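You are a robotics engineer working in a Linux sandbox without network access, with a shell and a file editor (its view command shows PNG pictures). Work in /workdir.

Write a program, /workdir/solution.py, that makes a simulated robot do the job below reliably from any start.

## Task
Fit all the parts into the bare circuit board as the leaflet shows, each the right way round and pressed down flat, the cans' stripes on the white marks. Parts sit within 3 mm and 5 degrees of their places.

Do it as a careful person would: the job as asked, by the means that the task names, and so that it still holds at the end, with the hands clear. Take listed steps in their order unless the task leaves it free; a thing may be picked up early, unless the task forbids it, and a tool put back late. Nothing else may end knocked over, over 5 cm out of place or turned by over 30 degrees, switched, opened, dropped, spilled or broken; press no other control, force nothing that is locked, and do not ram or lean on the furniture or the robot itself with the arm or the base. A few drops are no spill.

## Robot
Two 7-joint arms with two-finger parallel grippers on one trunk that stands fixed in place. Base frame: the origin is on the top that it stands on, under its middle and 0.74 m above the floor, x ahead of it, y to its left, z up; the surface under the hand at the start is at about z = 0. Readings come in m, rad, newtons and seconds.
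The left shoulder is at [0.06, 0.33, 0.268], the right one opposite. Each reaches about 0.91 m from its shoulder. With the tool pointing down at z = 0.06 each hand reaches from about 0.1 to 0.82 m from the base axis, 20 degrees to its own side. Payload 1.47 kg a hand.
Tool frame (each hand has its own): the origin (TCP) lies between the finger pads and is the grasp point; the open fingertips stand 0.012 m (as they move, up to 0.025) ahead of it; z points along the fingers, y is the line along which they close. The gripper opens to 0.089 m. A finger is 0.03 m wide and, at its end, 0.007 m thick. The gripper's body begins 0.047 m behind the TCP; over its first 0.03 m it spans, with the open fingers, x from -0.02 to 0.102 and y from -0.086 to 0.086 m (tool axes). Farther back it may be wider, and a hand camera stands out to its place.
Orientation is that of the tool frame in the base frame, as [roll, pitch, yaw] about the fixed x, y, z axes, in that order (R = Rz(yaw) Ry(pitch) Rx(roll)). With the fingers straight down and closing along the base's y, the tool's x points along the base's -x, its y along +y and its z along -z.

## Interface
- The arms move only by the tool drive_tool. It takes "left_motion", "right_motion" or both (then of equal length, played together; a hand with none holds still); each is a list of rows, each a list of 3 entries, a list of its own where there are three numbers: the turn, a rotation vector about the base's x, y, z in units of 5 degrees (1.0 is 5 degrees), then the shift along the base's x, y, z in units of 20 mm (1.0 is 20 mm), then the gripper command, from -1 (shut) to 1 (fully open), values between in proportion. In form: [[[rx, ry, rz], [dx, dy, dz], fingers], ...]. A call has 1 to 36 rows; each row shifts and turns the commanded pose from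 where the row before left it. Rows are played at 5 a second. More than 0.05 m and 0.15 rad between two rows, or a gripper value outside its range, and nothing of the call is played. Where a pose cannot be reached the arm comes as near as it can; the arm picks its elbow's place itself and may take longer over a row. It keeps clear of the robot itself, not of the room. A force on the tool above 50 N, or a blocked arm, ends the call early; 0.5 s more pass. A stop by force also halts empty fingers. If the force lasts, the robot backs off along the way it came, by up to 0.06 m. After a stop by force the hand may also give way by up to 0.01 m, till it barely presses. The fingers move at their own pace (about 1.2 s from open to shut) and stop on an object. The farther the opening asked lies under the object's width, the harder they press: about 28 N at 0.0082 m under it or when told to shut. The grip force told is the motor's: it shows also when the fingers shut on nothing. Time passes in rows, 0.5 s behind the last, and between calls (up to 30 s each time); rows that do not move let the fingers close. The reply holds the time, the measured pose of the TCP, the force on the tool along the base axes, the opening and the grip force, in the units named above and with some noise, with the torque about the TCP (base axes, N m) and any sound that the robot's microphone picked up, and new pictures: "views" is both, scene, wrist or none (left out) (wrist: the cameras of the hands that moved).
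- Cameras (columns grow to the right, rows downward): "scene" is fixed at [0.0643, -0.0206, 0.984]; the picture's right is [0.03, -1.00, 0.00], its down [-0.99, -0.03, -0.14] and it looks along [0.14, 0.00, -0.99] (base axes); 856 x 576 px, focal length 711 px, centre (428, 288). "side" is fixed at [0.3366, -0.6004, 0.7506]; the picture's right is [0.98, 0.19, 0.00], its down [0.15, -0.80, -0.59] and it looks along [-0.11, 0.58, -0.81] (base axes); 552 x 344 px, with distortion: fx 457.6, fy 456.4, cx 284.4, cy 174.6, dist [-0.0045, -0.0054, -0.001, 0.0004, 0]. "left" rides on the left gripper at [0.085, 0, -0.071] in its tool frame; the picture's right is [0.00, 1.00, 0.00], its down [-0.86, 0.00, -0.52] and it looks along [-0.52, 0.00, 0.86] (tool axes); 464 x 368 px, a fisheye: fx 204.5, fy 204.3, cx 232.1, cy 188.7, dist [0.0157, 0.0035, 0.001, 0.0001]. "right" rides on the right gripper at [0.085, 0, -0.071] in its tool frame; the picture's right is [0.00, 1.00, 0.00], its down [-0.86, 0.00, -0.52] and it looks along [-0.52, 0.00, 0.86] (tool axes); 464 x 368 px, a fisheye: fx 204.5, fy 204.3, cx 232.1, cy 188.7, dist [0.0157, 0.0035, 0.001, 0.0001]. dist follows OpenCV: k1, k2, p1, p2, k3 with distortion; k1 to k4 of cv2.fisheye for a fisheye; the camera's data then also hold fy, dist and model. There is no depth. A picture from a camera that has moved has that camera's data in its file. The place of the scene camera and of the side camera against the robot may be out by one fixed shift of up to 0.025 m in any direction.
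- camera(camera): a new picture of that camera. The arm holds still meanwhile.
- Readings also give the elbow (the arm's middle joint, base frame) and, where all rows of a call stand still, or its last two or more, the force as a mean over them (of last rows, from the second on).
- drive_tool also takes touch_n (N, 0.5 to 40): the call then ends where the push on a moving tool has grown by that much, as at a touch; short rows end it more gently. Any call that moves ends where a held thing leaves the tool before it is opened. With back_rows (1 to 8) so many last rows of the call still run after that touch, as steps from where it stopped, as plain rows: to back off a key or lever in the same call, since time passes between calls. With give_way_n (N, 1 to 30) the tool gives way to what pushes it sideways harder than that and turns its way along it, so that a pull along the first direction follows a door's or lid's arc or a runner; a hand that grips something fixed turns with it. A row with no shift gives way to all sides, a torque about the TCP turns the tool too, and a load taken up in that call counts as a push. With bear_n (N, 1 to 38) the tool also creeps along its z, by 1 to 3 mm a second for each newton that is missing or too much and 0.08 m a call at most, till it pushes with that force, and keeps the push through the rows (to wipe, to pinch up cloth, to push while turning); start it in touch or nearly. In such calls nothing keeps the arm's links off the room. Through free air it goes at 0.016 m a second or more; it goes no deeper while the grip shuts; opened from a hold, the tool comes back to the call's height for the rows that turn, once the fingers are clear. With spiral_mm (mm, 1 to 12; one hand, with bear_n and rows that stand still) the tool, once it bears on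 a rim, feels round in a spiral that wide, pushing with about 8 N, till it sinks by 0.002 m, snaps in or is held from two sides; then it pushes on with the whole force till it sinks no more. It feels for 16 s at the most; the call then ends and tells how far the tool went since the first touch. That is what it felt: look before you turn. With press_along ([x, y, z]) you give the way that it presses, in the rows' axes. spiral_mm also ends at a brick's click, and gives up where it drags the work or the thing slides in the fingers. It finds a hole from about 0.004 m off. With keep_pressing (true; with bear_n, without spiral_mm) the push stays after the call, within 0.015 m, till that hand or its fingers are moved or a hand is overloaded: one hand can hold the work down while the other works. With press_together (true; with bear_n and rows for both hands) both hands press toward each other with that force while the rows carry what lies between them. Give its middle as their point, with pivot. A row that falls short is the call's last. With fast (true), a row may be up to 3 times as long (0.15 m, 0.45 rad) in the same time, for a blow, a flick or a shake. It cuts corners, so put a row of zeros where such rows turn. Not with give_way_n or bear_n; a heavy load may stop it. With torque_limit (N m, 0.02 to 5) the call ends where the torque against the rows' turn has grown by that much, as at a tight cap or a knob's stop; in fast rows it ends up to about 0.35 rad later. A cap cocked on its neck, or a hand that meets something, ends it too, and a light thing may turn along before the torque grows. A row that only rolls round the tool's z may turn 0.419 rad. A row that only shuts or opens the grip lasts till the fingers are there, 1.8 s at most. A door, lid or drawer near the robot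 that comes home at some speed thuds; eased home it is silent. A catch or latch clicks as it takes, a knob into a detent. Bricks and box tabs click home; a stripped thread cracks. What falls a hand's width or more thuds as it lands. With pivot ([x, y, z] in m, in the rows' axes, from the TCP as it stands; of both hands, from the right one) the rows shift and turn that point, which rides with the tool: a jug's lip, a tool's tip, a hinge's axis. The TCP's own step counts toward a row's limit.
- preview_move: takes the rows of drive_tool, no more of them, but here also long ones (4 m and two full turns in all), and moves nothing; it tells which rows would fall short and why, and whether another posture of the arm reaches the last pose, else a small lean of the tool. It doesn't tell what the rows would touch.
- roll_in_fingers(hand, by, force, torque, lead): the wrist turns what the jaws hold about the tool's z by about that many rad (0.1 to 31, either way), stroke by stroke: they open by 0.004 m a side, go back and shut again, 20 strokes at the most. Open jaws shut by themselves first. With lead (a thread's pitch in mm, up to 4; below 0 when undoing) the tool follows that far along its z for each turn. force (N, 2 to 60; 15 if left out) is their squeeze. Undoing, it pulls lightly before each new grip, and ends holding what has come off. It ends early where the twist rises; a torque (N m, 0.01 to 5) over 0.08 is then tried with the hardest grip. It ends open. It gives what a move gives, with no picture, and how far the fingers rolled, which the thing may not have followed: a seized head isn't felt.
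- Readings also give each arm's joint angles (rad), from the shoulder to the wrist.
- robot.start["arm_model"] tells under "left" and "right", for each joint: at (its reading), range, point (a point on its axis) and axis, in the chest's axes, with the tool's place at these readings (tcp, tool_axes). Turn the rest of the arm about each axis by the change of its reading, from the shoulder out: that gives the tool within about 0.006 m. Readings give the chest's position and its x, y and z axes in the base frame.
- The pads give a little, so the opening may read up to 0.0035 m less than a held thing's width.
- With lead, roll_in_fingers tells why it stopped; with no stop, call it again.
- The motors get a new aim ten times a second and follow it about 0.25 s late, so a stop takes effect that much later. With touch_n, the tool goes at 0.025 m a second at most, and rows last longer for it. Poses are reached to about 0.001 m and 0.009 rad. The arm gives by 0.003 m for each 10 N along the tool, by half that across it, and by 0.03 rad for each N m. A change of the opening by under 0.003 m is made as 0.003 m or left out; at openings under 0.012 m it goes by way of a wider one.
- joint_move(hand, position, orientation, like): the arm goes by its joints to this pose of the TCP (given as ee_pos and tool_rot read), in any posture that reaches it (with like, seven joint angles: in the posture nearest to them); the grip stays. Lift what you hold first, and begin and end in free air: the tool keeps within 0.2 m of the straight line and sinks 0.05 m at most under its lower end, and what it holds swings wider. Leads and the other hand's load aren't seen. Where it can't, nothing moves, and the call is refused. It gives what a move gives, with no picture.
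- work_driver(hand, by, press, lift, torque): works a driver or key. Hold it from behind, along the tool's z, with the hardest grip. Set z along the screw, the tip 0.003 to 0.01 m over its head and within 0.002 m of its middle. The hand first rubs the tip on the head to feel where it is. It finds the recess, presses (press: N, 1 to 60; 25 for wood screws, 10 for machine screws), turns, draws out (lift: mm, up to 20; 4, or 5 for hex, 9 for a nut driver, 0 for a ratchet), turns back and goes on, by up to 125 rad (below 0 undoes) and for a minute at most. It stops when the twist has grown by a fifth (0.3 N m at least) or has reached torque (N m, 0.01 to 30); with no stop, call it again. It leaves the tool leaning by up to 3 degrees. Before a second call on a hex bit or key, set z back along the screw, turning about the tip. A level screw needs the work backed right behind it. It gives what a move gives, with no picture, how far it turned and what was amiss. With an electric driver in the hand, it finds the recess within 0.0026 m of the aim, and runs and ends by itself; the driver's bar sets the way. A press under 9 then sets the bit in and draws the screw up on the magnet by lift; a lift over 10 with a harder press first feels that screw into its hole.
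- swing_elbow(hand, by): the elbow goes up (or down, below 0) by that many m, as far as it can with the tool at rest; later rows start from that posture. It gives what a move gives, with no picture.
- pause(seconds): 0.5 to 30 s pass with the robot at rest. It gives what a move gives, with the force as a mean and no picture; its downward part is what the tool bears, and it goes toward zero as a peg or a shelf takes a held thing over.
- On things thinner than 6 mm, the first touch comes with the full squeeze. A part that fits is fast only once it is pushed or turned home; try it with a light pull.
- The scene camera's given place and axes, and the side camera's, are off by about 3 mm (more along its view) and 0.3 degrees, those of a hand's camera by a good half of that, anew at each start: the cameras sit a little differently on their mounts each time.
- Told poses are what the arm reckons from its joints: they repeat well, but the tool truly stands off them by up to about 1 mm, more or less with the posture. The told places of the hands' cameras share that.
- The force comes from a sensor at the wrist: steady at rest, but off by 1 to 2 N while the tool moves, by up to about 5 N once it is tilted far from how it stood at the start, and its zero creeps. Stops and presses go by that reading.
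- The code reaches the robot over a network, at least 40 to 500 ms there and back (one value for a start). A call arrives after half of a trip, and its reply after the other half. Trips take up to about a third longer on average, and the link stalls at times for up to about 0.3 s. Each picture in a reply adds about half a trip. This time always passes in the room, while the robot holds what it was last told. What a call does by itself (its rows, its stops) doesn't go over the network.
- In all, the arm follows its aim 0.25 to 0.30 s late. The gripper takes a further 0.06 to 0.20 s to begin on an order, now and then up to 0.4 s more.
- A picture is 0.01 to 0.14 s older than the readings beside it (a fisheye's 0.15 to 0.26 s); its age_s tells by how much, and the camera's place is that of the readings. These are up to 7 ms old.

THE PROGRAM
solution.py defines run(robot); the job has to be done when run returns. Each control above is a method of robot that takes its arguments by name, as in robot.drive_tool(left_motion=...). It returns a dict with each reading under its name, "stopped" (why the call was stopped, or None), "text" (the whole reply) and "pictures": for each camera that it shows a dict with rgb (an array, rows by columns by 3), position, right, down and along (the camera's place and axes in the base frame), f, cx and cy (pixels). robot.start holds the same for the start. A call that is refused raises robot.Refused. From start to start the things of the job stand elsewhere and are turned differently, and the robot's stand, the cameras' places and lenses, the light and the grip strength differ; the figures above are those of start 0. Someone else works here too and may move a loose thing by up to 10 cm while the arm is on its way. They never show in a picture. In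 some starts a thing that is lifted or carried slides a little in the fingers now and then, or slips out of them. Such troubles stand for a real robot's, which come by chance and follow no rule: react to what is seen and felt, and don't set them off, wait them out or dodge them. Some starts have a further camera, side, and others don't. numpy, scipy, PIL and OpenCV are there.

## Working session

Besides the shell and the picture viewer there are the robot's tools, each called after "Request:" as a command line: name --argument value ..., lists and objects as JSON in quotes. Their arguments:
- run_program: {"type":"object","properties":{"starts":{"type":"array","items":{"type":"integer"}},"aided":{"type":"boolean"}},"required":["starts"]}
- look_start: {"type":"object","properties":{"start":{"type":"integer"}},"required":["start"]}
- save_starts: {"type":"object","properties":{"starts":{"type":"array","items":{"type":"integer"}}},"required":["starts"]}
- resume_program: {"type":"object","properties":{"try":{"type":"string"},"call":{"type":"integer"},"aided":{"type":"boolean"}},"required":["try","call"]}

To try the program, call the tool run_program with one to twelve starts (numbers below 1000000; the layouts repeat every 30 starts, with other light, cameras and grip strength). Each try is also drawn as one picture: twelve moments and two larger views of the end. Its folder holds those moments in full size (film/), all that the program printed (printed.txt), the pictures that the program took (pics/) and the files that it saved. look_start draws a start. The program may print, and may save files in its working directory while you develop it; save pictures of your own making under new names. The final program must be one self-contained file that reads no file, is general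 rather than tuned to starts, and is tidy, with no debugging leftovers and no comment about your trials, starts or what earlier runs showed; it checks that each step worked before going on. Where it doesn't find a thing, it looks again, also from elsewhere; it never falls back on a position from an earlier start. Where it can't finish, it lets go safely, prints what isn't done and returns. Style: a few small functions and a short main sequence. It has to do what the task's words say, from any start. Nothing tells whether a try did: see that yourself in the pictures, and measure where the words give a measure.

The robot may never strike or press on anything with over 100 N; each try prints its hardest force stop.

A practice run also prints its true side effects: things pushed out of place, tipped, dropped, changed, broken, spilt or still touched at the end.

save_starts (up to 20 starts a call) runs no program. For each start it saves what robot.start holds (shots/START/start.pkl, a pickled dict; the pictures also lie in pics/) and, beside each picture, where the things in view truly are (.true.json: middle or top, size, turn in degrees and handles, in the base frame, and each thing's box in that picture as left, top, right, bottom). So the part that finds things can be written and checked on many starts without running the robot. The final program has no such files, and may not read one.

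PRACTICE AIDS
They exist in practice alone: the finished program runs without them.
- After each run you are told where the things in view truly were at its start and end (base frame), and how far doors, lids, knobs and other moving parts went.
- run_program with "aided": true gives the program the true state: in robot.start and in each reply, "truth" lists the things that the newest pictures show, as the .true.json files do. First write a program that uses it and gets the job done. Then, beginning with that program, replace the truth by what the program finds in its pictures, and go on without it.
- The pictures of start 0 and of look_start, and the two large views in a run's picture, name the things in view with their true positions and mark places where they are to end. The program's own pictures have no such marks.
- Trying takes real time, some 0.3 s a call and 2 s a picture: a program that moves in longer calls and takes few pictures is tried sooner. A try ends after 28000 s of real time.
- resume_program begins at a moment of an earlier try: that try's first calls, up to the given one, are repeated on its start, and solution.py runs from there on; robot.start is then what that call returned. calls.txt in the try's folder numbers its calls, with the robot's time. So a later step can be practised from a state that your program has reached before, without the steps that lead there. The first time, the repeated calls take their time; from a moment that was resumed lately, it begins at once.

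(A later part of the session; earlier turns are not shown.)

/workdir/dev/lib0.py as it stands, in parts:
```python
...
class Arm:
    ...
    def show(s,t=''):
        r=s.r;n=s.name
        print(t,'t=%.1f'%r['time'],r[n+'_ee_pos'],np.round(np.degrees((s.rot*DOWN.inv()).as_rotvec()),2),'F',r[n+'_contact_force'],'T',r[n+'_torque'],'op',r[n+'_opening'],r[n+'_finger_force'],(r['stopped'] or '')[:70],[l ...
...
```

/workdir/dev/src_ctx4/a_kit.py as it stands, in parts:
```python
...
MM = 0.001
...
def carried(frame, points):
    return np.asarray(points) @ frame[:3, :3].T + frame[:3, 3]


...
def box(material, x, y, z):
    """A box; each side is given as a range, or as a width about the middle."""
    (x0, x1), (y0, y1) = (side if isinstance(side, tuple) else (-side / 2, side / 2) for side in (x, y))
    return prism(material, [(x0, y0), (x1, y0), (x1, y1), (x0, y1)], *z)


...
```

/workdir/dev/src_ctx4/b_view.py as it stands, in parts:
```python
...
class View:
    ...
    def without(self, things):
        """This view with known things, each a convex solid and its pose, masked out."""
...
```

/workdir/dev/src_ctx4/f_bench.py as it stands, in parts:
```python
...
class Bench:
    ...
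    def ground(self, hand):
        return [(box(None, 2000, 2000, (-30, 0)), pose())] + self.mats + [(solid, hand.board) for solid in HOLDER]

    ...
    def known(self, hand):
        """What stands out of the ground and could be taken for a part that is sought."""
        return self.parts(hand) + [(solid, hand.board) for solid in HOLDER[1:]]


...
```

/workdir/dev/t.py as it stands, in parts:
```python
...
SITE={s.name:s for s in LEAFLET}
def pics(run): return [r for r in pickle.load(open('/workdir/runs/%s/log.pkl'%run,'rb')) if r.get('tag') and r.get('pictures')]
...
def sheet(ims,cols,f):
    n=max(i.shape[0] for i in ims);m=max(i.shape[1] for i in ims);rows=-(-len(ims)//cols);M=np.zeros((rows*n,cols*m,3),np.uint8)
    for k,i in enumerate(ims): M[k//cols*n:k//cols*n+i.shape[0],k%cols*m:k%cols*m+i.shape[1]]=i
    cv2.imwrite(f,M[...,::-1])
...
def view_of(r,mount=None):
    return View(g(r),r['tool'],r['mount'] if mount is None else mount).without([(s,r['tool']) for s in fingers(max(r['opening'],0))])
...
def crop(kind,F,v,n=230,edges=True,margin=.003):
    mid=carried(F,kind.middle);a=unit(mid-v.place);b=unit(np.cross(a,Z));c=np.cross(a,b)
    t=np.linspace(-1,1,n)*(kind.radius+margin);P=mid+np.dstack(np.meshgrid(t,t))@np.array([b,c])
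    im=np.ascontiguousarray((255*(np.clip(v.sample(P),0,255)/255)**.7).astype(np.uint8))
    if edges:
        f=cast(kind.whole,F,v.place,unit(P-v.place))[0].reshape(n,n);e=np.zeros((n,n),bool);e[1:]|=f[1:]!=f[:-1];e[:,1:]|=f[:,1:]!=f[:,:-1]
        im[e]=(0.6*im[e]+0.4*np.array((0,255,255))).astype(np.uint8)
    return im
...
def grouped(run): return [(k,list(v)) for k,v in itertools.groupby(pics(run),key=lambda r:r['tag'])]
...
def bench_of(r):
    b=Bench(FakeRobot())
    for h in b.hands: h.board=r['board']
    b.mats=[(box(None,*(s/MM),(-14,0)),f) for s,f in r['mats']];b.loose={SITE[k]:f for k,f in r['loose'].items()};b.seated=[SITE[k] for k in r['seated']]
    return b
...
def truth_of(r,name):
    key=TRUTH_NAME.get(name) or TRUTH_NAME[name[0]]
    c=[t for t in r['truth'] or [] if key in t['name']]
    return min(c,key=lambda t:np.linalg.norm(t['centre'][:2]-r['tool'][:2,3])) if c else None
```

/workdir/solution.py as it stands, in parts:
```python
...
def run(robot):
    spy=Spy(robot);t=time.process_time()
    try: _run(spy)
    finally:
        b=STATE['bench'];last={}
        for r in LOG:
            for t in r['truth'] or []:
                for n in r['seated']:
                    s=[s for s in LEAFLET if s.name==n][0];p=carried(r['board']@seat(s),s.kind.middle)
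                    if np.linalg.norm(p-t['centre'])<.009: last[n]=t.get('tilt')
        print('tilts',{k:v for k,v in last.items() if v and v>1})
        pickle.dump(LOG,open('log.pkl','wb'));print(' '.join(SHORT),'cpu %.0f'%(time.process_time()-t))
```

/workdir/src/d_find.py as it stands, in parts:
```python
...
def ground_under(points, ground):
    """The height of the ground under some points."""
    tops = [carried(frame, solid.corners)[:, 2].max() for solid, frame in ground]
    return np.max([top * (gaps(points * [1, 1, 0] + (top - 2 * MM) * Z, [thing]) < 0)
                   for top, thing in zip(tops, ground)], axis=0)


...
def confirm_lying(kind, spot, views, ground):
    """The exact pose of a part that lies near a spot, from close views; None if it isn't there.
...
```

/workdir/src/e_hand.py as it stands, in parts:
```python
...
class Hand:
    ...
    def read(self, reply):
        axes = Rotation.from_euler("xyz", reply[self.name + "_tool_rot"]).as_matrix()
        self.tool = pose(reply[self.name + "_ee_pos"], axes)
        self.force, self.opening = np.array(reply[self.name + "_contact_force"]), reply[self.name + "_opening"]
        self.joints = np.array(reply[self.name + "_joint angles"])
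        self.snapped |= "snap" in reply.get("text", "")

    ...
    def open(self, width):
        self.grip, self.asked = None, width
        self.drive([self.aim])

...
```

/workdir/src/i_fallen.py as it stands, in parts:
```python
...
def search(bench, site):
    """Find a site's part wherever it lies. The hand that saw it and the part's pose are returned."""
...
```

Request:
run_program --starts '[20,21,14,0]' --aided true

```text
start 20: the program crashed; ended at 1264 s after 780 calls; force stops 0; side effects: none; picture: runs/032_start20/film.png
truly, at the start (base frame, m): round buzzer middle [0.198, 0.163, 0.016], turned -90.0 degrees; blue relay middle [0.198, -0.223, 0.019], turned -90.0 degrees; green terminal connector middle [0.198, 0.287, 0.02], turned -90.0 degrees; small transformer middle [0.198, 0.225, 0.02], turned -90.0 degrees; red film capacitor middle [0.198, -0.285, 0.021], turned -90.0 degrees; red film capacitor middle [0.198, -0.347, 0.021], turned -90.0 degrees; orange blade fuse middle [0.26, 0.287, 0.017], turned -90.0 degrees; orange blade fuse middle [0.26, 0.225, 0.017], turned -90.0 degrees; black can capacitor middle [0.322, 0.287, 0.024], turned -90.0 degrees; black can capacitor middle [0.322, 0.225, 0.024], turned -90.0 degrees; black can capacitor middle [0.26, 0.163, 0.024], turned -90.0 degrees; green control card middle [0.259, -0.223, 0.025], turned -90.0 degrees; heat sink middle [0.323, -0.232, 0.03], turned -90.0 degrees; heat sink middle [0.323, -0.338, 0.03], turned -90.0 degrees; copper ring inductor middle [0.26, -0.291, 0.03], turned -90.0 degrees; brown can capacitor middle [0.26, -0.347, 0.031], turned -90.0 degrees
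truly, at the end (base frame, m): round buzzer middle [0.217, -0.004, 0.022], turned -90.0 degrees; blue relay middle [0.207, -0.112, 0.025], turned -90.0 degrees; green terminal connector middle [0.207, 0.054, 0.026], turned -90.0 degrees; small transformer middle [0.207, 0.022, 0.027], turned -90.0 degrees; red film capacitor middle [0.226, -0.076, 0.027], turned -90.0 degrees; red film capacitor middle [0.203, -0.076, 0.027], turned -90.0 degrees; orange blade fuse middle [0.253, 0.054, 0.031], turned -90.0 degrees; orange blade fuse middle [0.279, 0.054, 0.031], turned -90.0 degrees; black can capacitor middle [0.237, 0.022, 0.03], turned -90.0 degrees; black can capacitor middle [0.261, 0.022, 0.031], turned -90.0 degrees; black can capacitor middle [0.285, 0.022, 0.03], turned -90.0 degrees; green control card middle [0.202, -0.034, 0.031], turned -90.0 degrees; heat sink middle [0.289, -0.094, 0.036], turned -90.0 degrees; heat sink middle [0.289, -0.026, 0.036], turned -90.0 degrees; copper ring inductor middle [0.249, -0.114, 0.036], turned -90.0 degrees; brown can capacitor middle [0.255, -0.076, 0.037], turned -90.0 degrees
terminal J1: the right hand did not get where it was sent
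terminal J1: the part has to be laid in the open first
All parts are fitted.
tilts {}
Traceback (most recent call last):
  File "solution.py", line 1560, in run
    pickle.dump(LOG,open('log.pkl','wb'));print(' '.join(SHORT),'cpu %.0f'%(time.process_time()-t))
                                                                            ~~~~~~~~~~~~~~~~~~~^~
TypeError: unsupported operand type(s) for -: 'float' and 'dict'

start 21: the program crashed; ended at 1547 s after 1062 calls; force stops 0; side effects: none; picture: runs/032_start21/film.png
truly, at the start (base frame, m): round buzzer middle [0.198, 0.163, 0.016], turned -90.0 degrees; blue relay middle [0.198, -0.223, 0.019], turned -90.0 degrees; green terminal connector middle [0.198, 0.287, 0.02], turned -90.0 degrees; small transformer middle [0.198, 0.225, 0.02], turned -90.0 degrees; red film capacitor middle [0.198, -0.285, 0.021], turned -90.0 degrees; red film capacitor middle [0.198, -0.347, 0.021], turned -90.0 degrees; orange blade fuse middle [0.26, 0.287, 0.017], turned -90.0 degrees; orange blade fuse middle [0.26, 0.225, 0.017], turned -90.0 degrees; black can capacitor middle [0.322, 0.287, 0.024], turned -90.0 degrees; black can capacitor middle [0.322, 0.225, 0.024], turned -90.0 degrees; black can capacitor middle [0.26, 0.163, 0.024], turned -90.0 degrees; green control card middle [0.259, -0.223, 0.025], turned -90.0 degrees; heat sink middle [0.323, -0.232, 0.03], turned -90.0 degrees; heat sink middle [0.323, -0.338, 0.03], turned -90.0 degrees; copper ring inductor middle [0.26, -0.291, 0.03], turned -90.0 degrees; brown can capacitor middle [0.26, -0.347, 0.031], turned -90.0 degrees
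truly, at the end (base frame, m): round buzzer middle [0.217, -0.004, 0.023], turned -90.0 degrees; blue relay middle [0.207, -0.112, 0.025], turned -90.0 degrees; green terminal connector middle [0.207, 0.054, 0.027], turned -90.0 degrees; small transformer middle [0.207, 0.022, 0.026], turned -90.0 degrees; red film capacitor middle [0.226, -0.076, 0.027], turned -90.0 degrees; red film capacitor middle [0.203, -0.076, 0.027], turned -90.0 degrees; orange blade fuse middle [0.253, 0.054, 0.031], turned -90.0 degrees; orange blade fuse middle [0.279, 0.054, 0.031], turned -90.0 degrees; black can capacitor middle [0.237, 0.022, 0.03], turned -90.0 degrees; black can capacitor middle [0.261, 0.022, 0.03], turned -90.0 degrees; black can capacitor middle [0.285, 0.022, 0.03], turned -90.0 degrees; green control card middle [0.202, -0.034, 0.031], turned -90.0 degrees; heat sink middle [0.289, -0.094, 0.036], turned -90.0 degrees; heat sink middle [0.289, -0.026, 0.036], turned -90.0 degrees; copper ring inductor middle [0.249, -0.114, 0.036], turned -90.0 degrees; brown can capacitor middle [0.255, -0.076, 0.037], turned -90.0 degrees
terminal J1: the right hand did not get where it was sent
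terminal J1: the part has to be laid in the open first
All parts are fitted.
tilts {'BZ': 3}
Traceback (most recent call last):
  File "solution.py", line 1560, in run
    pickle.dump(LOG,open('log.pkl','wb'));print(' '.join(SHORT),'cpu %.0f'%(time.process_time()-t))
                                                                            ~~~~~~~~~~~~~~~~~~~^~
TypeError: unsupported operand type(s) for -: 'float' and 'dict'

start 14: the program crashed; ended at 3674 s after 2442 calls; force stops 0; side effects: none; picture: runs/032_start14/film.png
truly, at the start (base frame, m): round buzzer middle [0.198, 0.163, 0.016], turned -90.0 degrees; blue relay middle [0.198, -0.223, 0.019], turned -90.0 degrees; green terminal connector middle [0.198, 0.287, 0.02], turned -90.0 degrees; small transformer middle [0.198, 0.225, 0.02], turned -90.0 degrees; red film capacitor middle [0.198, -0.285, 0.021], turned -90.0 degrees; red film capacitor middle [0.198, -0.347, 0.021], turned -90.0 degrees; orange blade fuse middle [0.26, 0.287, 0.017], turned -90.0 degrees; orange blade fuse middle [0.26, 0.225, 0.017], turned -90.0 degrees; black can capacitor middle [0.322, 0.287, 0.024], turned -90.0 degrees; black can capacitor middle [0.322, 0.225, 0.024], turned -90.0 degrees; black can capacitor middle [0.26, 0.163, 0.024], turned -90.0 degrees; green control card middle [0.259, -0.223, 0.025], turned -90.0 degrees; heat sink middle [0.323, -0.232, 0.03], turned -90.0 degrees; heat sink middle [0.323, -0.338, 0.03], turned -90.0 degrees; copper ring inductor middle [0.26, -0.291, 0.03], turned -90.0 degrees; brown can capacitor middle [0.26, -0.347, 0.031], turned -90.0 degrees
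truly, at the end (base frame, m): 
buzzer BZ: the part slipped out of the fingers
buzzer BZ: the right hand did not get where it was sent
buzzer BZ: the right hand did not get where it was sent
buzzer BZ: the right hand did not get where it was sent
buzzer BZ: the right hand did not get where it was sent
buzzer BZ: the right hand did not get where it was sent
buzzer BZ: the right hand did not get where it was sent
buzzer BZ: the right hand did not get where it was sent
buzzer BZ: the right hand did not get where it was sent
buzzer BZ: the right hand did not get where it was sent
terminal J1: the right hand did not get where it was sent
terminal J1: the part has to be laid in the open first
terminal J1: the part was not found
terminal J1: the part was not found
terminal J1: the part was not found
terminal J1: the part was not found
terminal J1: the part was not found
terminal J1: the part was not found
terminal J1: the part was not found
terminal J1: the part was not found
Not fitted: buzzer BZ, terminal J1
tilts {}
Traceback (most recent call last):
  File "solution.py", line 1560, in run
    pickle.dump(LOG,open('log.pkl','wb'));print(' '.join(SHORT),'cpu %.0f'%(time.process_time()-t))
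                                                                            ~~~~~~~~~~~~~~~~~~~^~
TypeError: unsupported operand type(s) for -: 'float' and 'dict'

start 0: the program crashed; ended at 1172 s after 757 calls; force stops 0; side effects: none; picture: runs/032_start0/film.png
truly, at the start (base frame, m): round buzzer middle [0.198, 0.163, 0.016], turned -90.0 degrees; blue relay middle [0.198, -0.223, 0.019], turned -90.0 degrees; green terminal connector middle [0.198, 0.287, 0.02], turned -90.0 degrees; small transformer middle [0.198, 0.225, 0.02], turned -90.0 degrees; red film capacitor middle [0.198, -0.285, 0.021], turned -90.0 degrees; red film capacitor middle [0.198, -0.347, 0.021], turned -90.0 degrees; orange blade fuse middle [0.26, 0.287, 0.017], turned -90.0 degrees; orange blade fuse middle [0.26, 0.225, 0.017], turned -90.0 degrees; black can capacitor middle [0.322, 0.287, 0.024], turned -90.0 degrees; black can capacitor middle [0.322, 0.225, 0.024], turned -90.0 degrees; black can capacitor middle [0.26, 0.163, 0.024], turned -90.0 degrees; green control card middle [0.259, -0.223, 0.025], turned -90.0 degrees; heat sink middle [0.323, -0.232, 0.03], turned -90.0 degrees; heat sink middle [0.323, -0.338, 0.03], turned -90.0 degrees; copper ring inductor middle [0.26, -0.291, 0.03], turned -90.0 degrees; brown can capacitor middle [0.26, -0.347, 0.031], turned -90.0 degrees
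truly, at the end (base frame, m): round buzzer middle [0.217, -0.004, 0.022], turned -90.0 degrees; blue relay middle [0.207, -0.112, 0.025], turned -90.0 degrees; green terminal connector middle [0.207, 0.054, 0.026], turned -90.0 degrees; small transformer middle [0.207, 0.022, 0.026], turned -90.0 degrees; red film capacitor middle [0.226, -0.076, 0.027], turned -90.0 degrees; red film capacitor middle [0.203, -0.076, 0.027], turned -90.0 degrees; orange blade fuse middle [0.253, 0.054, 0.031], turned -90.0 degrees; orange blade fuse middle [0.279, 0.054, 0.031], turned -90.0 degrees; black can capacitor middle [0.237, 0.022, 0.031], turned -90.0 degrees; black can capacitor middle [0.261, 0.022, 0.03], turned -90.0 degrees; black can capacitor middle [0.285, 0.022, 0.031], turned -90.0 degrees; green control card middle [0.202, -0.034, 0.032], turned -90.0 degrees; heat sink middle [0.289, -0.094, 0.036], turned -90.0 degrees; heat sink middle [0.289, -0.026, 0.036], turned -90.0 degrees; copper ring inductor middle [0.249, -0.114, 0.037], turned -90.0 degrees; brown can capacitor middle [0.255, -0.076, 0.037], turned -90.0 degrees
terminal J1: the right hand did not get where it was sent
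terminal J1: the part has to be laid in the open first
All parts are fitted.
tilts {}
Traceback (most recent call last):
  File "solution.py", line 1560, in run
    pickle.dump(LOG,open('log.pkl','wb'));print(' '.join(SHORT),'cpu %.0f'%(time.process_time()-t))
                                                                            ~~~~~~~~~~~~~~~~~~~^~
TypeError: unsupported operand type(s) for -: 'float' and 'dict'
```

```bash
cd /workdir && sed -i 's/spy=Spy(robot);t=time.process_time()/spy=Spy(robot);t0=time.process_time()/; s/time.process_time()-t))/time.process_time()-t0))/' dev/z0.py && cat > dev/show.sh <<'E'
#!/bin/sh
# show.sh run pattern lines width
grep -v -e 'cal ' -e PREVIEW runs/$1/trace.txt | sed "s/array//g; s/  */ /g; s/'persist', //g" | awk -v pat="$2" '/=====/{p=($0 ~ pat)} p' | cut -c1-${4:-260} | head -${3:-60}
E
chmod +x dev/show.sh; dev/show.sh 032_start20 J1 30 560; dev/show.sh 032_start14 'BZ' 22 560
```

```text
[ 270] ===== terminal J1 call 167
[ 270] choose right [(0.22, 'r', 167, 12, '*'), (0.27, 'r', 167, 12), (0.37, 'r', -13, 12)] 0.22
[ 276] STOPPED 170 stopped in row 15 (left hand): the arm was blocked (arm near the other arm); the commanded pose is now the measured one
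[ 276] TROUBLE the right hand did not get where it was sent [('[ 1.4 -26.6 39.3][-0.4 0.1 -9.3]', ([197.8, 286.4, 90. ]), 167, ([ 1.1, 0.6, 0.3, 1.6, -0.2, 1. , 0. ]), ["right joints allow a turn about the tool's z of: [0.0, -0.698]", 'stops so far: 1', 'stopped in row 15 (left hand): the arm was blocked (arm near the other arm); the commanded pose is now the measured one'])] ['fit', 'take_standing', 'travel', 'move']
[ 286] spots [[198.0, 285.0, 20.0]]
[ 327] lying 4 (([199. , 286.2, 22.3]), 'z', ([ 0., -0., -100.]), 'x', ([ 1., 100., -0.])) [('green termin', -90.0, 0, [198.0, 287.0, 20.0])]
[ 327] choose right [(1.01, 'r', 168, 12), (1.01, 'r', 258, 16, '*'), (1.14, 'r', 168, 12)] 1.01
[ 352] closed 16.0 15.9 [-0.4 0. -0.9] [-0.5 0.8 0.3]
[ 353] TROUBLE the part has to be laid in the open first [] ['fit', 'take_lying']
[ 353] choose right [(1.34, 'r', 73, 16), (1.34, 'r', 255, 16), (1.38, 'r', 254, 16)] 1.38
[ 364] STOPPED 213 stopped in row 9 (right hand): the force on the tool changed by as much as was asked; the commanded pose now lies on the row's line, as far along as t
[ 368] laid [218.4 7.4 129.5]
[ 392] spots [[218.0, 176.0, 19.0], [213.0, 62.0, 28.0]]
[ 439] lying 6 (([219.2, 176.1, 19.5]), 'z', ([ 0.2, -100. , -1. ]), 'x', ([100. , 0.2, 0. ])) [('green termin', 0.0, 90, [218.0, 180.0, 20.0])]
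[ 439] choose right [(0.31, 'r', 163, 16, '*'), (0.45, 'r', 163, 16), (0.58, 'l', 311, 16)] 0.31
[ 475] closed 16.0 15.9 [0.3 0. 0.1] [-0.4 0.8 0.8]
[ 508] held [-0.4 0.9 1.4][0.8 1. 0.1] [('green termin', -180.0, 44, [280.0, 24.0, 166.0])]
[ 524] closed 12.0 12.0 [-0.6 0. 0.6] [ 0.1 -0.3 -2.4]
[ 558] press 6 [ 0.1 -0.2 5.9][-0.2 0.1 0.1] 11.5/0 9.4/0 7.5/-0 5.9/2 5.9/8
[ 560] free [-0. 1.3 -0.1] [-0.9 -9.5 -1.3]
[ 567] press 6 [-0.8 -0.1 6.1][-0. 0.1 0.1] 10.9/0 8.5/0 6.5/0 6.1/5 6.1/10
[ 569] caught [ 0.1 0.8 -0.1] [ -2.5 -10.3 -3.3]
[ 572] press 21 [-0.1 -0.7 5.7][-0.3 -0.3 -0.1] 6.0/12 6.0/15 5.7/21
[ 578] press 6 [0.3 1.4 6. ][ 0.3 -0.1 -0.1] 10.9/0 8.2/-0 6.5/1 6.0/6
[ 581] free [0.8 1.5 0.4] [-1.3 -9.9 0.9]
[ 587] press 6 [-0.5 -1. 6.2][ 0.2 -0. -0.2] 9.8/0 7.6/0 6.2/2 6.2/8
[ 589] free [ 0.7 4.6 -0.2] [ 0.3 -0.6 -2.3]
[ 596] press 6 [ 1. -0.9 6.1][-0. 0.1 -0.1] 10.6/0 8.6/0 6.6/0 6.1/4 6.1/9
[ 598] free [0.8 4.2 0.1] [-0.4 -1.2 -4.2]
[ 607] press 6 SNAP [0.7 0.2 0.4][-0.3 -0. -0.1] 10.8/0 8.8/0 6.3/1 4.8/3 3.4/4 1.6/4 0.4/8
[ 157] ===== buzzer BZ call 110
[ 169] choose right [(0.07, 'r', 74, 12, '*'), (0.1, 'l', 50, 12), (0.31, 'r', 254, 12)] 0.07
[ 177] confirm [198.4 163.1 13.7][0. 0. 0.1] -> [198.4 162.6 14.2][ 0. -0. -0.]
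[ 186] closed 12.0 12.1 [ 0.4 0. -0.6] [0.1 0.2 0.4]
[ 189] STOPPED 127 stopped in row 8 (right hand): the held thing left the tool; the commanded pose is now the measured one
[ 189] TROUBLE the part slipped out of the fingers [] ['insert', 'catches', 'approach', 'travel', 'move', 'drive']
[ 203] spots [[193.0, 123.0, 5.0]]
[ 242] lying 6 (([193.5, 122.4, 4.6]), 'z', ([ 0., -0., -100.]), 'x', ([ 65.8, -75.3, 0. ])) [('round buzzer', 128.0, 180, [193.0, 122.0, 8.0])]
[ 242] choose right [(2.42, 'r', 301, 12, '*'), (2.42, 'r', 121, 12), (2.57, 'r', 301, 12)] 2.42
[ 273] TROUBLE the right hand did not get where it was sent [('[1.1 2.5 4.3][ 0.5 -0.3 0.3]', ([202.1, 112.6, 34.2]), 301, ([ 1.5, 0.3, -0.3, 2.3, 0.1, 0.6, 2. ]), ["right joints allow a turn about the tool's z of: [1.571, -5.934]"])] ['fit', 'take_lying', 'pick_up', 'close_on', 'move']
[ 286] TROUBLE the right hand did not get where it was sent [('[-1.3 -2.2 -4.6][ 0.4 -0.1 -0.1]', ([ 330., -550., 300.]), 11, ([ 1.5, -1.8, -0.6, 2.1, -1.2, 2.5, -1.7]), ["right joints allow a turn about the tool's z of: [5.76, -1.396]"])] ['clear_away', 'park', 'move']
[ 304] spots []
[ 390] spots [[193.0, 123.0, 5.0]]
[ 430] lying 6 (([193.6, 122.6, 4.7]), 'z', ([ 0., -0., -100.]), 'x', ([ 70.1, -71.3, 0. ])) [('round buzzer', 128.0, 180, [193.0, 122.0, 8.0])]
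[ 430] choose right [(2.9, 'r', 210, 12, '*'), (2.94, 'r', 30, 12), (2.97, 'r', 298, 12)] 2.9
[ 462] STOPPED 290 stopped in row 6 (right hand): the force on the tool changed by as much as was asked; the commanded pose now lies on the row's line, as far along as t
[ 462] TROUBLE the right hand did not get where it was sent [('[ 0.1 -0.1 5.1][-0.1 0.1 -0.2]', ([184.3, 113.5, 34.3]), 210, ([ 1.3, 0.3, -0. , 2.3, 0. , 0.6, 0.5]), ["right joints allow a turn about the tool's z of: [3.142, -4.363]", "stopped in row 6 (right hand): the force on the tool changed by as much as was asked; the commanded pose now lies on the row's line, as far along as the tool got"])] ['fit', 'take_lying', 'pick_up', 'close_on', 'move']
[ 482] spots [[194.0, 123.0, 6.0]]
[ 522] lying 6 (([193.4, 122.5, 4.8]), 'z', ([ 0., -0., -100.]), 'x', ([ 65.1, -75.9, 0. ])) [('round buzzer', 128.0, 180, [193.0, 122.0, 8.0])]
[ 522] choose right [(2.4, 'r', 302, 12, '*'), (2.4, 'r', 122, 12), (2.55, 'r', 302, 12)] 2.4
[ 550] STOPPED 332 stopped in row 6 (right hand): the force on the tool changed by as much as was asked; the commanded pose now lies on the row's line, as far along as t
[ 550] TROUBLE the right hand did not get where it was sent [('[ 1.1 -0.4 10.6][-0.1 -0. 0.1]', ([201.9, 112.6, 34.4]), 302, ([ 2.4, 0.8, -1.2, 2.2, 1. , 0.9, 1.5]), ["right joints allow a turn about the tool's z of: [0.0, -5.061]", "stopped in row 6 (right hand): the force on the tool changed by as much as was asked; the commanded pose now lies on the row's line, as far along as the tool got"])] ['fit', 'take_lying', 'pick_up', 'close_on', 'move']
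```

```bash
cd /workdir && cat > dev/cst.py <<'E'
import re,sys
import numpy as np
for f in sys.argv[1:]:
    L=open(f).read().split('\n');out=[];site=None
    for i,l in enumerate(L):
        if '=====' in l: site=l.split('call')[0].split()[-1];out.append('\n'+site)
        m=re.search(r'press (\d+) (SNAP)? *\[([^\]]*)\]',l)
        if m:
            a=np.array(m[3].split(),float)
            if int(m[1])==6: out.append('@%.1f,%.1f,%.1f%s'%(*a,'S'*bool(m[2])))
            elif int(m[1])<39: out.append('p%s>%.1f%s'%(m[1],a[2],'S'*bool(m[2])))
            else: out.append('>%.1f,%.1f,%.1f%s'%(*a,'S'*bool(m[2])))
        elif ' top ' in l: out.append('TOP'+'S'*('SNAP' in l))
        m=re.search(r'  (caught|free) \[([^\]]*)\] \[([^\]]*)\]',l)
        if m: d,F=np.array(m[2].split(),float),np.array(m[3].split(),float);out.append('%s(%.1f|%.0f,%.0f)'%(m[1][0],d[1],-F[1],-F[2]))
    print(f,' '.join(out))
E
python3 dev/cst.py runs/032_start{20,21,0,14}/trace.txt | cut -c1-420
```

```text
runs/032_start20/trace.txt 
survey 
K1 @-0.2,-0.1,4.9 c(0.4|11,10) p21>2.4 >-0.3,0.0,-0.8S 
BZ @0.6,0.1,2.7 c(0.5|8,8) p15>0.2S >0.6,0.3,0.2S 
T2 @-0.3,-0.3,5.4 c(0.9|8,-2) p21>3.7S >-0.2,0.0,3.7S 
J1 @0.1,-0.2,5.9 f(1.3|10,1) @-0.8,-0.1,6.1 c(0.8|10,3) p21>5.7 @0.3,1.4,6.0 f(1.5|10,-1) @-0.5,-1.0,6.2 f(4.6|1,2) @1.0,-0.9,6.1 f(4.2|1,4) @0.7,0.2,0.4S p23>0.4S >0.7,0.2,0.4S 
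C5 @0.3,-0.3,5.1 c(0.7|14,14) p21>3.3 >0.3,-0.2,-0.7S 
C6 @0.4,-0.1,5.1 c(0.7|10,8) p21>-0.3S >0.3,0.0,-0.3S 
F1 @0.5,0.4,5.8 c(0.5|11,10) p21>3.3 >1.2,0.1,-3.3S 
F2 @-0.2,0.4,5.4 c(1.1|3,3) p21>3.4 >0.9,-0.3,-3.6S 
C1 @0.3,0.1,5.1 c(0.9|10,9) p15>-0.1S >0.2,0.2,-0.1S 
C2 @0.6,-0.1,3.8 f(1.4|10,9) @-0.1,0.2,4.6 c(1.2|10,8) p15>1.1S >0.3,-0.1,1.1S 
C3 @0.6,-0.1,5.2 c(1.0|10,10) p15>-0.2S >0.6,-0.1,-0.2S 
U1 @0.1,-0.2,4.1 c(0.8|11,10) p21>-0.3S >0.0,-0.0,-0.3S 
Q1 @-0.3,-0.3,5.2 c(1.2|9,8) p21>0.2S >-0.2,-0.4,0.2S 
Q2 @-0.3,0.0,4.9 c(1.1|9,7) p21>0.4S >-0.1,-0.2,0.4S 
C4 @0.2,-0.0,5.3 c(1.2|5,1) p15>4.7 @0.2,-0.1,6.8 c(1.0|3,3) p17>4.8 >-0.3,-0.3,-1.2S 
L1 @0.5,0.1,4.9 c(1.1|10,7) p21>2.5 >0.3,0.1,-0.7S 
T1 @-0.0,0.0,4.8 c(1.2|6,1) p21>0.5S >-0.2,0.2,0.5S 
away
runs/032_start21/trace.txt 
survey 
K1 @-0.4,-0.2,5.2 c(0.8|10,8) p21>4.1 >-0.7,-0.2,-1.0S 
BZ @0.1,0.1,2.9 c(0.9|9,9) p15>1.0S >0.3,0.5,1.0S 
T2 @-0.4,0.2,2.4 c(0.5|8,-2) p21>-0.5S >-0.3,0.4,-0.5S 
J1 @1.0,-0.8,3.0S p21>3.0S 
C5 @-0.7,-0.7,5.0 c(0.9|12,12) p21>-0.5S >-0.5,-1.2,-0.5S 
C6 @0.1,-0.6,8.4 f(1.3|11,9) @0.2,-0.5,8.4 f(1.7|12,11) @0.1,-0.1,9.2 f(2.2|9,6) @0.0,0.4,9.1 f(2.0|8,8) @-0.9,-0.6,8.2 c(1.2|8,7) p21>2.6S >-0.9,-0.9,2.6S 
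F1 @0.6,0.5,5.2 c(0.7|13,12) p21>2.4 >0.1,0.6,-0.4S 
F2 @-0.5,0.6,5.4 f(1.9|6,2) @-0.1,-0.2,5.0 c(0.5|8,1) p21>-0.2S >-0.1,0.3,-0.2S 
C1 @0.2,0.2,5.1 c(1.0|8,7) p15>-0.1S >0.3,0.3,-0.1S 
C2 @0.3,0.4,4.8 f(1.6|8,9) @0.3,0.2,4.4 f(1.4|7,8) @0.0,0.1,5.2 c(1.2|7,6) p15>-0.9S >0.6,0.3,-0.9S 
C3 @0.1,-0.1,4.8 c(1.0|8,9) p15>0.1S >0.4,0.1,0.1S 
U1 @0.0,0.1,5.2 f(1.8|6,6) @-0.6,-1.1,2.4 c(0.5|10,10) p21>-0.6S >-0.6,-1.3,-0.6S 
Q1 @-0.4,0.2,4.9 c(0.9|8,7) p21>-0.1S >-0.4,0.6,-0.1S 
Q2 @-0.6,0.4,5.4 f(1.5|9,7) @-0.0,-0.0,5.3 f(1.5|10,7) @-0.2,-0.1,5.0 f(1.7|9,10) @0.3,0.1,5.2 f(1.7|12,8) @0.1,0.2,5.7 c(1.0|10,7) p21>0.5S >0.1,0.1,0.5S 
C4 @0.1,-0.6,5.5 f(3.4|1,3) @-0.1,-0.7,5.3 f(3.3|1,4) @0.1,0.0,5.3 f(2.3|2,4) @-0.4,-0.5,5.1 f(3.2|1,4) @0.3,0.6,5.2 f(3.0|2,4) @-0.5,-0.1,5.2 f(2.3|2,4) @0.9,-1.0,5.2 c(0.8|6,0) p15>5.0 @0.7,-0.6,5.1 f(4.6|1,3) @0.9,-0.1,5.0 c(1.0|6,1) p17>5.0 @0.4,-0.4,5.1 f(3.2|2,3) @0.0,-0.2,5.1 f(2.7|2,5) @0.3,0.0,5.3 f(2.7|2,4) @-0.8,0.4,5.1 f(2.7|1,5) @-0.3,-0.2,5.1 f(3.6|1,4) @1.0,-1.0,5.1 f(4.1|2,4) @2.0,-0.9,4.7 c(0.6|6,2) 
L1 @0.3,-0.7,14.9 f(2.1|7,8) @-0.1,-1.1,15.1 f(1.7|5,7) @0.3,-0.4,14.5 f(2.1|8,10) @-0.0,-0.5,14.6 f(1.7|5,8) @-0.4,-0.3,13.6 f(2.1|6,10) @0.5,-0.3,13.4 f(2.4|7,9) @-0.1,0.7,13.8 f(2.7|3,5) @1.1,-1.3,13.6 f(2.0|7,9) @0.9,0.2,13.8 f(2.4|6,8) @-1.0,-1.1,13.6 f(1.8|8,11) @0.8,0.7,13.5 f(2.2|5,8) @-1.0,0.1,13.5 f(1.9|4,6) @-0.2,1.4,13.6 f(2.7|5,6) @0.1,-1.0,13.3 c(1.0|8,7) p21>10.3 >0.3,-1.2,7.1S 
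T1 @0.8,-1.4,7.8 f(4.7|0,-0) @-0.1,0.0,6.3 c(-0.0|10,-2) p21>0.8S >0.9,-1.1,0.8S 
away
runs/032_start0/trace.txt 
survey 
K1 @0.5,-0.1,5.8 c(0.7|10,10) p21>3.8 >0.6,-0.1,-0.4S 
BZ @-0.3,0.3,4.7 c(0.6|11,11) p15>-0.1S >-0.1,0.2,-0.1S 
T2 @0.3,-0.1,4.7 c(0.5|6,-1) p21>1.4S >0.2,0.2,1.4S 
J1 @0.0,-0.0,4.5 c(1.1|9,2) p21>0.9S >-0.4,0.1,0.9S 
C5 @0.1,-0.7,5.6 c(0.4|11,10) p21>3.2 >-0.0,-0.2,-0.2S 
C6 @0.5,-1.1,5.9 f(5.6|1,6) @0.4,-0.3,4.9 c(1.0|12,13) p21>3.0 >0.5,-0.4,-0.7S 
F1 @0.2,0.6,5.9 c(0.4|11,10) p21>-0.4S >0.1,0.2,-0.4S 
F2 @0.3,0.3,5.7 c(1.2|5,1) p21>-0.2S >0.2,0.2,-0.2S 
C1 @-0.1,0.1,3.9 c(1.0|9,8) p15>1.1S >0.0,0.4,1.1S 
C2 @-0.3,0.0,4.8 c(0.9|9,8) p15>-0.1S >0.2,0.1,-0.1S 
C3 @-0.3,0.1,3.9 c(0.6|9,6) p15>0.8S >0.0,0.2,0.8S 
U1 @0.1,0.1,6.1 c(1.1|9,9) p21>3.1S >0.0,-0.5,3.1S 
Q1 @-0.4,-0.0,5.5 c(1.0|10,6) p21>2.9 >-0.0,0.0,-0.3S 
Q2 @-0.7,-0.2,5.2 c(1.3|10,7) p21>3.1 >-0.4,0.1,-1.0S 
C4 @0.5,-0.1,6.1 c(1.3|7,0) p15>6.3 @0.1,-0.3,5.7 c(0.9|6,0) p17>4.9 @0.4,-0.0,6.3 c(1.1|7,0) p19>5.3 >0.1,-0.2,-0.9S 
L1 @0.1,-0.2,5.0 c(0.8|10,7) p21>0.9S >0.3,-0.1,0.9S 
T1 @0.6,-0.0,5.4 c(0.9|8,2) p21>2.9 >1.1,-0.1,0.1S 
away
runs/032_start14/trace.txt 
survey 
K1 @0.1,-0.0,5.6 c(0.6|11,10) p21>3.2 >0.1,-0.1,0.1S 
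BZ 
T2 @-0.1,0.2,5.6 c(0.5|7,0) p21>1.8S >-0.1,0.2,1.8S 
J1 
C5 @0.5,-0.7,12.6 f(6.5|0,4) @0.0,-0.9,12.5 f(6.2|-1,4) @0.1,-0.9,12.6 f(4.8|0,0) @-0.4,-0.0,5.2 c(0.8|11,10) p21>0.3S >-0.3,-0.1,0.3S 
C6 @-0.1,-0.4,6.2 c(0.9|12,11) p21>3.5 >-0.5,-0.1,0.1S 
F1 @-0.4,0.3,5.5 c(0.6|11,10) p21>3.3 >-0.7,0.2,-1.2 c(1.0|18,24) TOPS 
F2 @-0.3,0.8,6.2 f(2.0|5,2) @-0.0,0.1,5.7 c(1.1|7,3) p21>3.5 >0.6,-0.1,-4.1S 
C1 @-0.1,-0.1,3.0 c(0.8|8,5) p15>1.1S >-0.0,0.0,1.1S 
C2 @0.3,-0.0,3.4 f(1.4|10,8) @-0.2,0.2,3.0 c(0.9|9,7) p15>0.3S >-0.3,0.1,0.3S 
C3 @-0.1,0.1,4.9 c(0.9|8,6) p15>-0.1S >-0.0,0.1,-0.1S 
U1 @0.0,-0.1,5.1 c(0.8|8,7) p21>0.3S >-0.1,0.1,0.3S 
Q1 @-0.6,0.1,5.5 f(1.4|8,6) @-0.1,0.1,4.8 c(0.9|9,8) p21>2.6 >-0.1,-0.1,-0.2S 
Q2 @-0.8,-0.0,5.3 f(1.4|10,7) @0.2,0.2,5.1 c(0.8|11,7) p21>-0.0S >-0.1,0.0,-0.0S 
C4 @-0.1,-0.2,5.4 c(1.1|6,0) p15>-0.2S >0.0,0.0,-0.2S 
L1 @0.1,-0.4,5.5 c(0.9|11,9) p21>2.8 >0.3,-0.1,0.3S 
T1 @0.5,-1.1,16.7 f(2.8|1,6) @0.5,0.2,16.8 f(5.1|-0,3) @-0.1,-0.8,16.6 f(4.1|-0,4) @0.1,-0.6,16.6 f(4.7|-1,5) @-0.5,-0.2,16.6 f(5.2|0,-0) @0.2,0.0,12.5 f(4.7|-1,5) @-0.9,-0.2,12.5 f(4.9|-1,6) @2.1,-1.0,12.4 f(4.6|-1,5) @-0.0,0.1,4.7 c(0.5|9,2) p21>0.6S >0.3,-0.2,0.6S 
away
```

```bash
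cd /workdir && dev/show.sh 032_start14 'J1' 40 330; dev/show.sh 032_start21 'C4' 70 200 | tail -8; cat > /tmp/m.py <<'E'
exec(open('/workdir/dev/t.py').read())
for run in ['032_start14','031_start7','031_start9','031_start11','031_start14','028_start4','028_start5','028_start6','028_start8']:
    try: r=[r for r in pics(run) if r['mats']][0]
    except Exception as e: print(run,e);continue
    print(run,[ (lambda c:(c.min(0)[:2]*1000,c.max(0)[:2]*1000))(carried(f,box(None,*(s/MM),(-14,0)).corners)) for s,f in r['mats']])
E
python3 /tmp/m.py | sed 's/array//g'
```

```text
[1338] ===== terminal J1 call 776
[1338] choose right [(0.22, 'r', 167, 12, '*'), (0.27, 'r', 167, 12), (0.37, 'r', -13, 12)] 0.22
[1343] STOPPED 779 stopped in row 15 (left hand): the arm was blocked (arm near the other arm); the commanded pose is now the measured one
[1343] TROUBLE the right hand did not get where it was sent [('[ 0.1 -31.3 39. ][ -0.4 0.1 -10.5]', ([197.8, 286.7, 90. ]), 167, ([ 1.5, 0.5, -0.2, 1.6, 0.1, 1. , -0.1]), ["right joints allow a turn about the tool's z of: [3.491, -0.698]", 'stops so far: 1', 'stopped in row 15 (left hand): the arm was blocked (arm near the other
[1362] spots [[198.0, 286.0, 22.0], [212.0, 64.0, 31.0]]
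[1401] lying 4 (([198.7, 286.8, 22.5]), 'z', ([ 0., -0., -100.]), 'x', ([ -0.7, 100. , -0. ])) [('green termin', -90.0, 0, [198.0, 287.0, 20.0])]
[1401] choose right [(1.01, 'r', 167, 12), (1.01, 'r', 257, 16, '*'), (1.15, 'r', 167, 12)] 1.01
[1424] closed 16.0 16.0 [-0.4 0. 0.2] [ 0.8 1.1 -0.5]
[1425] TROUBLE the part has to be laid in the open first [] ['fit', 'take_lying']
[1425] choose right [(1.06, 'r', 241, 16), (1.06, 'r', 147, 16, '*'), (1.21, 'r', 330, 16)] 1.06
[1435] STOPPED 823 stopped in row 9 (right hand): the arm was blocked (forearm on something outside); the commanded pose is now the measured one
[1438] laid [ 244.7 -183.6 129.9]
[1461] spots [[242.0, -51.0, 28.0], [286.0, -121.0, 26.0], [243.0, -68.0, 40.0]]
[1498] lying 6 False [('green termin', 2.0, 180, [244.0, -54.0, 32.0])]
[1548] lying 6 False []
[1595] lying 6 False [('green termin', 2.0, 180, [244.0, -54.0, 32.0])]
[1693] spots []
[1693] TROUBLE the part was not found [] ['fit', 'search']
[1713] spots [[212.0, 66.0, 30.0]]
[1754] lying 6 False []
[1849] spots []
[1849] TROUBLE the part was not found [] ['fit', 'search']
[1869] spots [[213.0, 67.0, 32.0]]
[1909] lying 6 False []
[2003] spots []
[2003] TROUBLE the part was not found [] ['fit', 'search']
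[2024] spots [[241.0, -49.0, 26.0], [261.0, -124.0, 31.0]]
[2061] lying 6 False [('green termin', 2.0, 180, [244.0, -54.0, 32.0])]
[2107] lying 6 False []
[2205] spots []
[2205] TROUBLE the part was not found [] ['fit', 'search']
[2225] spots [[212.0, 65.0, 30.0]]
[2266] lying 6 False []
[2360] spots [[245.0, -54.0, 27.0]]
[2396] lying 6 False [('green termin', 2.0, 180, [244.0, -54.0, 32.0])]
[2396] TROUBLE the part was not found [] ['fit', 'search']
[2430] spots []
[2514] spots []
[2514] TROUBLE the part was not found [] ['fit', 'search']
[2538] spots [[212.0, 65.0, 27.0], [250.0, 21.0, 28.0], [241.0, -66.0, 28.0]]
[1297] press 6 [-0.3 -0.2 5.1][-0.2 -0. -7.8] 9.6/0 7.4/0 5.1/0 5.1/4 5.1/10
[1299] free [0.1 3.6 0. ] [ 0.6 -1.3 -3.6]
[1306] press 6 [ 1. -1. 5.1][-0.3 -0.1 -0. ] 9.7/0 7.4/-0 6.3/1 5.3/3 5.1/10
[1308] free [0.7 4.1 0.1] [ 0.6 -1.6 -4.1]
[1315] press 6 [ 2. -0.9 4.7][-0.4 -0.1 -0.1] 9.6/0 7.4/0 5.2/0 5.0/4 4.7/6
[1318] caught [ 0.1 0.6 -0. ] [-0.6 -6.3 -1.5]
[1321] press 19 SNAP [ 2.4 -1.2 -0.7][-0.2 -0. -0.2] 4.7/10 4.3/12 2.0/13 -0.7/10
[1321] press 39 SNAP [ 2.4 -1.2 -0.7][-0.2 -0. -0.2] 
032_start14 [(([177., 132.]), ([352.5, 318. ])), (([ 175.5, -378. ]), ([ 352.5, -190.5]))]
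031_start7 [(([177. , 130.5]), ([352.5, 318. ])), (([ 175.5, -378. ]), ([ 354. , -190.5]))]
031_start9 [(([175.5, 130.5]), ([352.5, 318. ])), (([ 177., -378.]), ([ 352.5, -190.5]))]
031_start11 [(([175.5, 132. ]), ([352.5, 318. ])), (([ 177., -378.]), ([ 352.5, -190.5]))]
031_start14 [(([177., 132.]), ([352.5, 318. ])), (([ 177., -378.]), ([ 352.5, -190.5]))]
028_start4 [(([177. , 130.5]), ([354., 318.])), (([ 177., -378.]), ([ 352.5, -192. ]))]
028_start5 [(([177. , 130.5]), ([352.5, 316.5])), (([ 175.5, -378. ]), ([ 352.5, -190.5]))]
028_start6 [(([175.5, 130.5]), ([352.5, 318. ])), (([ 177., -378.]), ([ 354., -192.]))]
028_start8 [(([177., 132.]), ([352.5, 318. ])), (([ 177., -378.]), ([ 352.5, -192. ]))]
```

View /workdir/runs/032_start14/film.png

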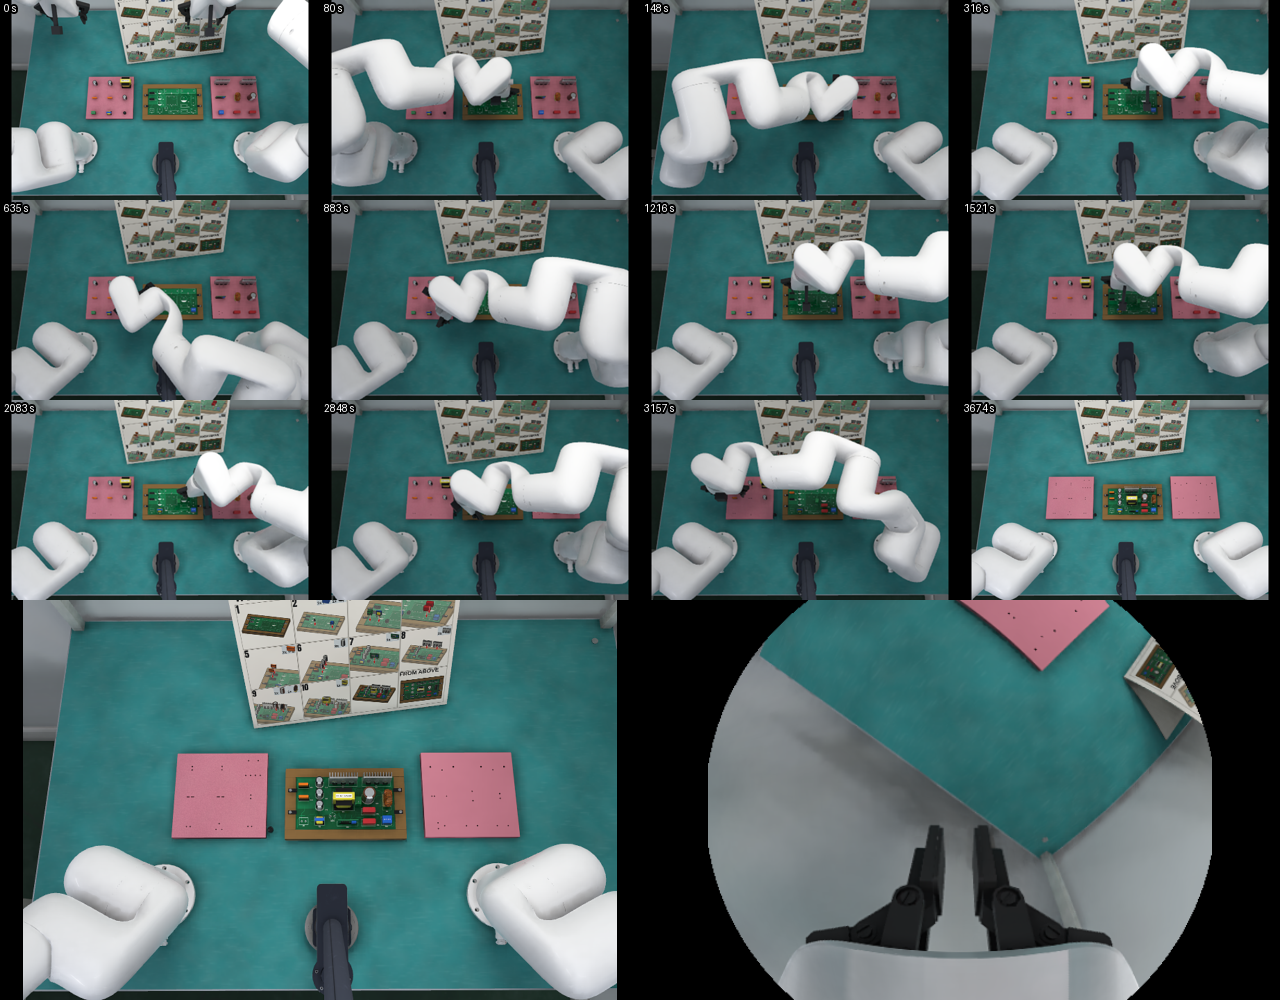

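```bash
cd /workdir && export OMP_NUM_THREADS=1 OPENBLAS_NUM_THREADS=1
cat > dev/why.py <<'E'
exec(open('/workdir/dev/t.py').read())
_l=likeness;LAST={}
def likeness(kind,frames,views):
    c,s=_l(kind,frames,views);LAST.update(c=c,s0=s.copy(),s=s,f=frames,v=views);return c,s
def inspections(run,name):
    out=[]
    for (n,caller),rs in grouped(run):
        if caller=='inspect' and n==name:
            for k,g_ in itertools.groupby(rs,key=lambda r:(r['arm'],*np.round(r['tool'][1,3:4]/.004))): out.append(list(g_))
    return [g for g in out if len(g)>2]
def why(rs,name,spot=None,show=3):
    b=bench_of(rs[0]);h=b.hands[0];kind=SITE[name].kind
    if spot is None: spot=np.r_[np.max([r['tool'][0,3] for r in rs]),np.mean([r['tool'][1,3] for r in rs]),0]
    spot[2]=ground_under(spot,b.ground(h))+kind.size.min()/2
    views=[view_of(r).without(b.known(h)) for r in rs];F=confirm_lying(kind,spot,views,b.ground(h));T=truth_of(rs[-1],name)
    print(name,spot*1000,T and (T['centre'],T['yaw'],T['tilt']),F is not None)
    for i in np.argsort(-LAST['s'])[:show]:
        f=LAST['f'][i];print('  ',carried(f,kind.middle)*1000,'z',f[:3,2],'x',f[:3,0],'col %.2f s0 %.2f s %.2f'%(LAST['c'][i],LAST['s0'][i],LAST['s'][i]))
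    return LAST['f'][LAST['s'].argmax()],views
if __name__=='__main__':
    ims=[]
    for a in sys.argv[1:]:
        run,name,k=a.split(':');F,views=why(inspections(run,name)[int(k)],name,show=6)
        ims+=[crop(SITE[name].kind,F,v,200,margin=.006,edges=False) for v in views];ims+=[ims[-1]*0]*(-len(ims)%6)
    sheet(ims,6,'v/a.png')
E
python3 dev/why.py 032_start14:J1:0 032_start14:J1:1 032_start20:J1:0
```

```text
J1 [197.8  285.82  20.05] ([0.198, 0.287, 0.02], -90.0, 0) True
   [198.7  286.77  22.52] z [ 0. -0. -1.] x [-0.01  1.   -0.  ] col 1.05 s0 -1.87 s -0.96
   [198.8  286.8   22.52] z [ 0. -0. -1.] x [ 0.01 -1.    0.  ] col 1.03 s0 -1.90 s -0.99
   [198.73 286.75  22.5 ] z [ 0.02 -0.03 -1.  ] x [-0.01  1.   -0.03] col 1.05 s0 -1.89 s -1.06
   [198.85 286.77  22.54] z [ 0.02 -0.03 -1.  ] x [ 0.01 -1.    0.03] col 1.02 s0 -1.92 s -1.09
   [198.72 286.79  22.54] z [-0.  0.  1.] x [ 0. -1.  0.] col 1.24 s0 -1.30 s -1.20
   [198.84 286.8   22.49] z [-0.  0.  1.] x [-0.  1. -0.] col 1.19 s0 -1.37 s -1.27
J1 [242.2  -51.07  26.28] ([0.244, -0.054, 0.032], 2.0, 180) False
   [243.65 -54.16  28.22] z [ 0. -0. -1.] x [1.   0.02 0.  ] col 0.31 s0 -5.59 s -4.91
   [243.65 -54.15  28.22] z [ 0. -0. -1.] x [1.   0.02 0.  ] col 0.31 s0 -5.59 s -4.92
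   [243.61 -54.16  28.18] z [ 0. -0. -1.] x [-1.   -0.02 -0.  ] col 0.29 s0 -5.67 s -5.00
   [243.62 -54.16  28.18] z [ 0. -0. -1.] x [-1.   -0.02 -0.  ] col 0.29 s0 -5.67 s -5.00
   [244.   -54.23  27.99] z [ 0.04 -0.   -1.  ] x [1.   0.03 0.04] col 0.31 s0 -5.57 s -5.01
   [243.95 -54.36  27.98] z [ 0.03 -0.02 -1.  ] x [1.   0.03 0.03] col 0.32 s0 -5.58 s -5.02
J1 [199.1  285.05  20.05] ([0.198, 0.287, 0.02], -90.0, 0) True
   [198.99 286.17  22.33] z [ 0. -0. -1.] x [ 0.01  1.   -0.  ] col 1.08 s0 -2.32 s -1.23
   [199.1  286.21  22.32] z [ 0. -0. -1.] x [-0.01 -1.    0.  ] col 1.06 s0 -2.35 s -1.26
   [199.03 286.11  22.18] z [ 0.03 -0.03 -1.  ] x [ 0.01  1.   -0.03] col 1.09 s0 -2.30 s -1.34
   [199.15 286.15  22.23] z [ 0.03 -0.04 -1.  ] x [ 0.   -1.    0.04] col 1.06 s0 -2.34 s -1.42
   [199.01 286.14  22.33] z [-0.  0.  1.] x [-0.01 -1.    0.  ] col 1.22 s0 -1.79 s -1.69
   [199.15 286.14  22.29] z [-0.  0.  1.] x [ 0.01  1.   -0.  ] col 1.18 s0 -1.86 s -1.76
```

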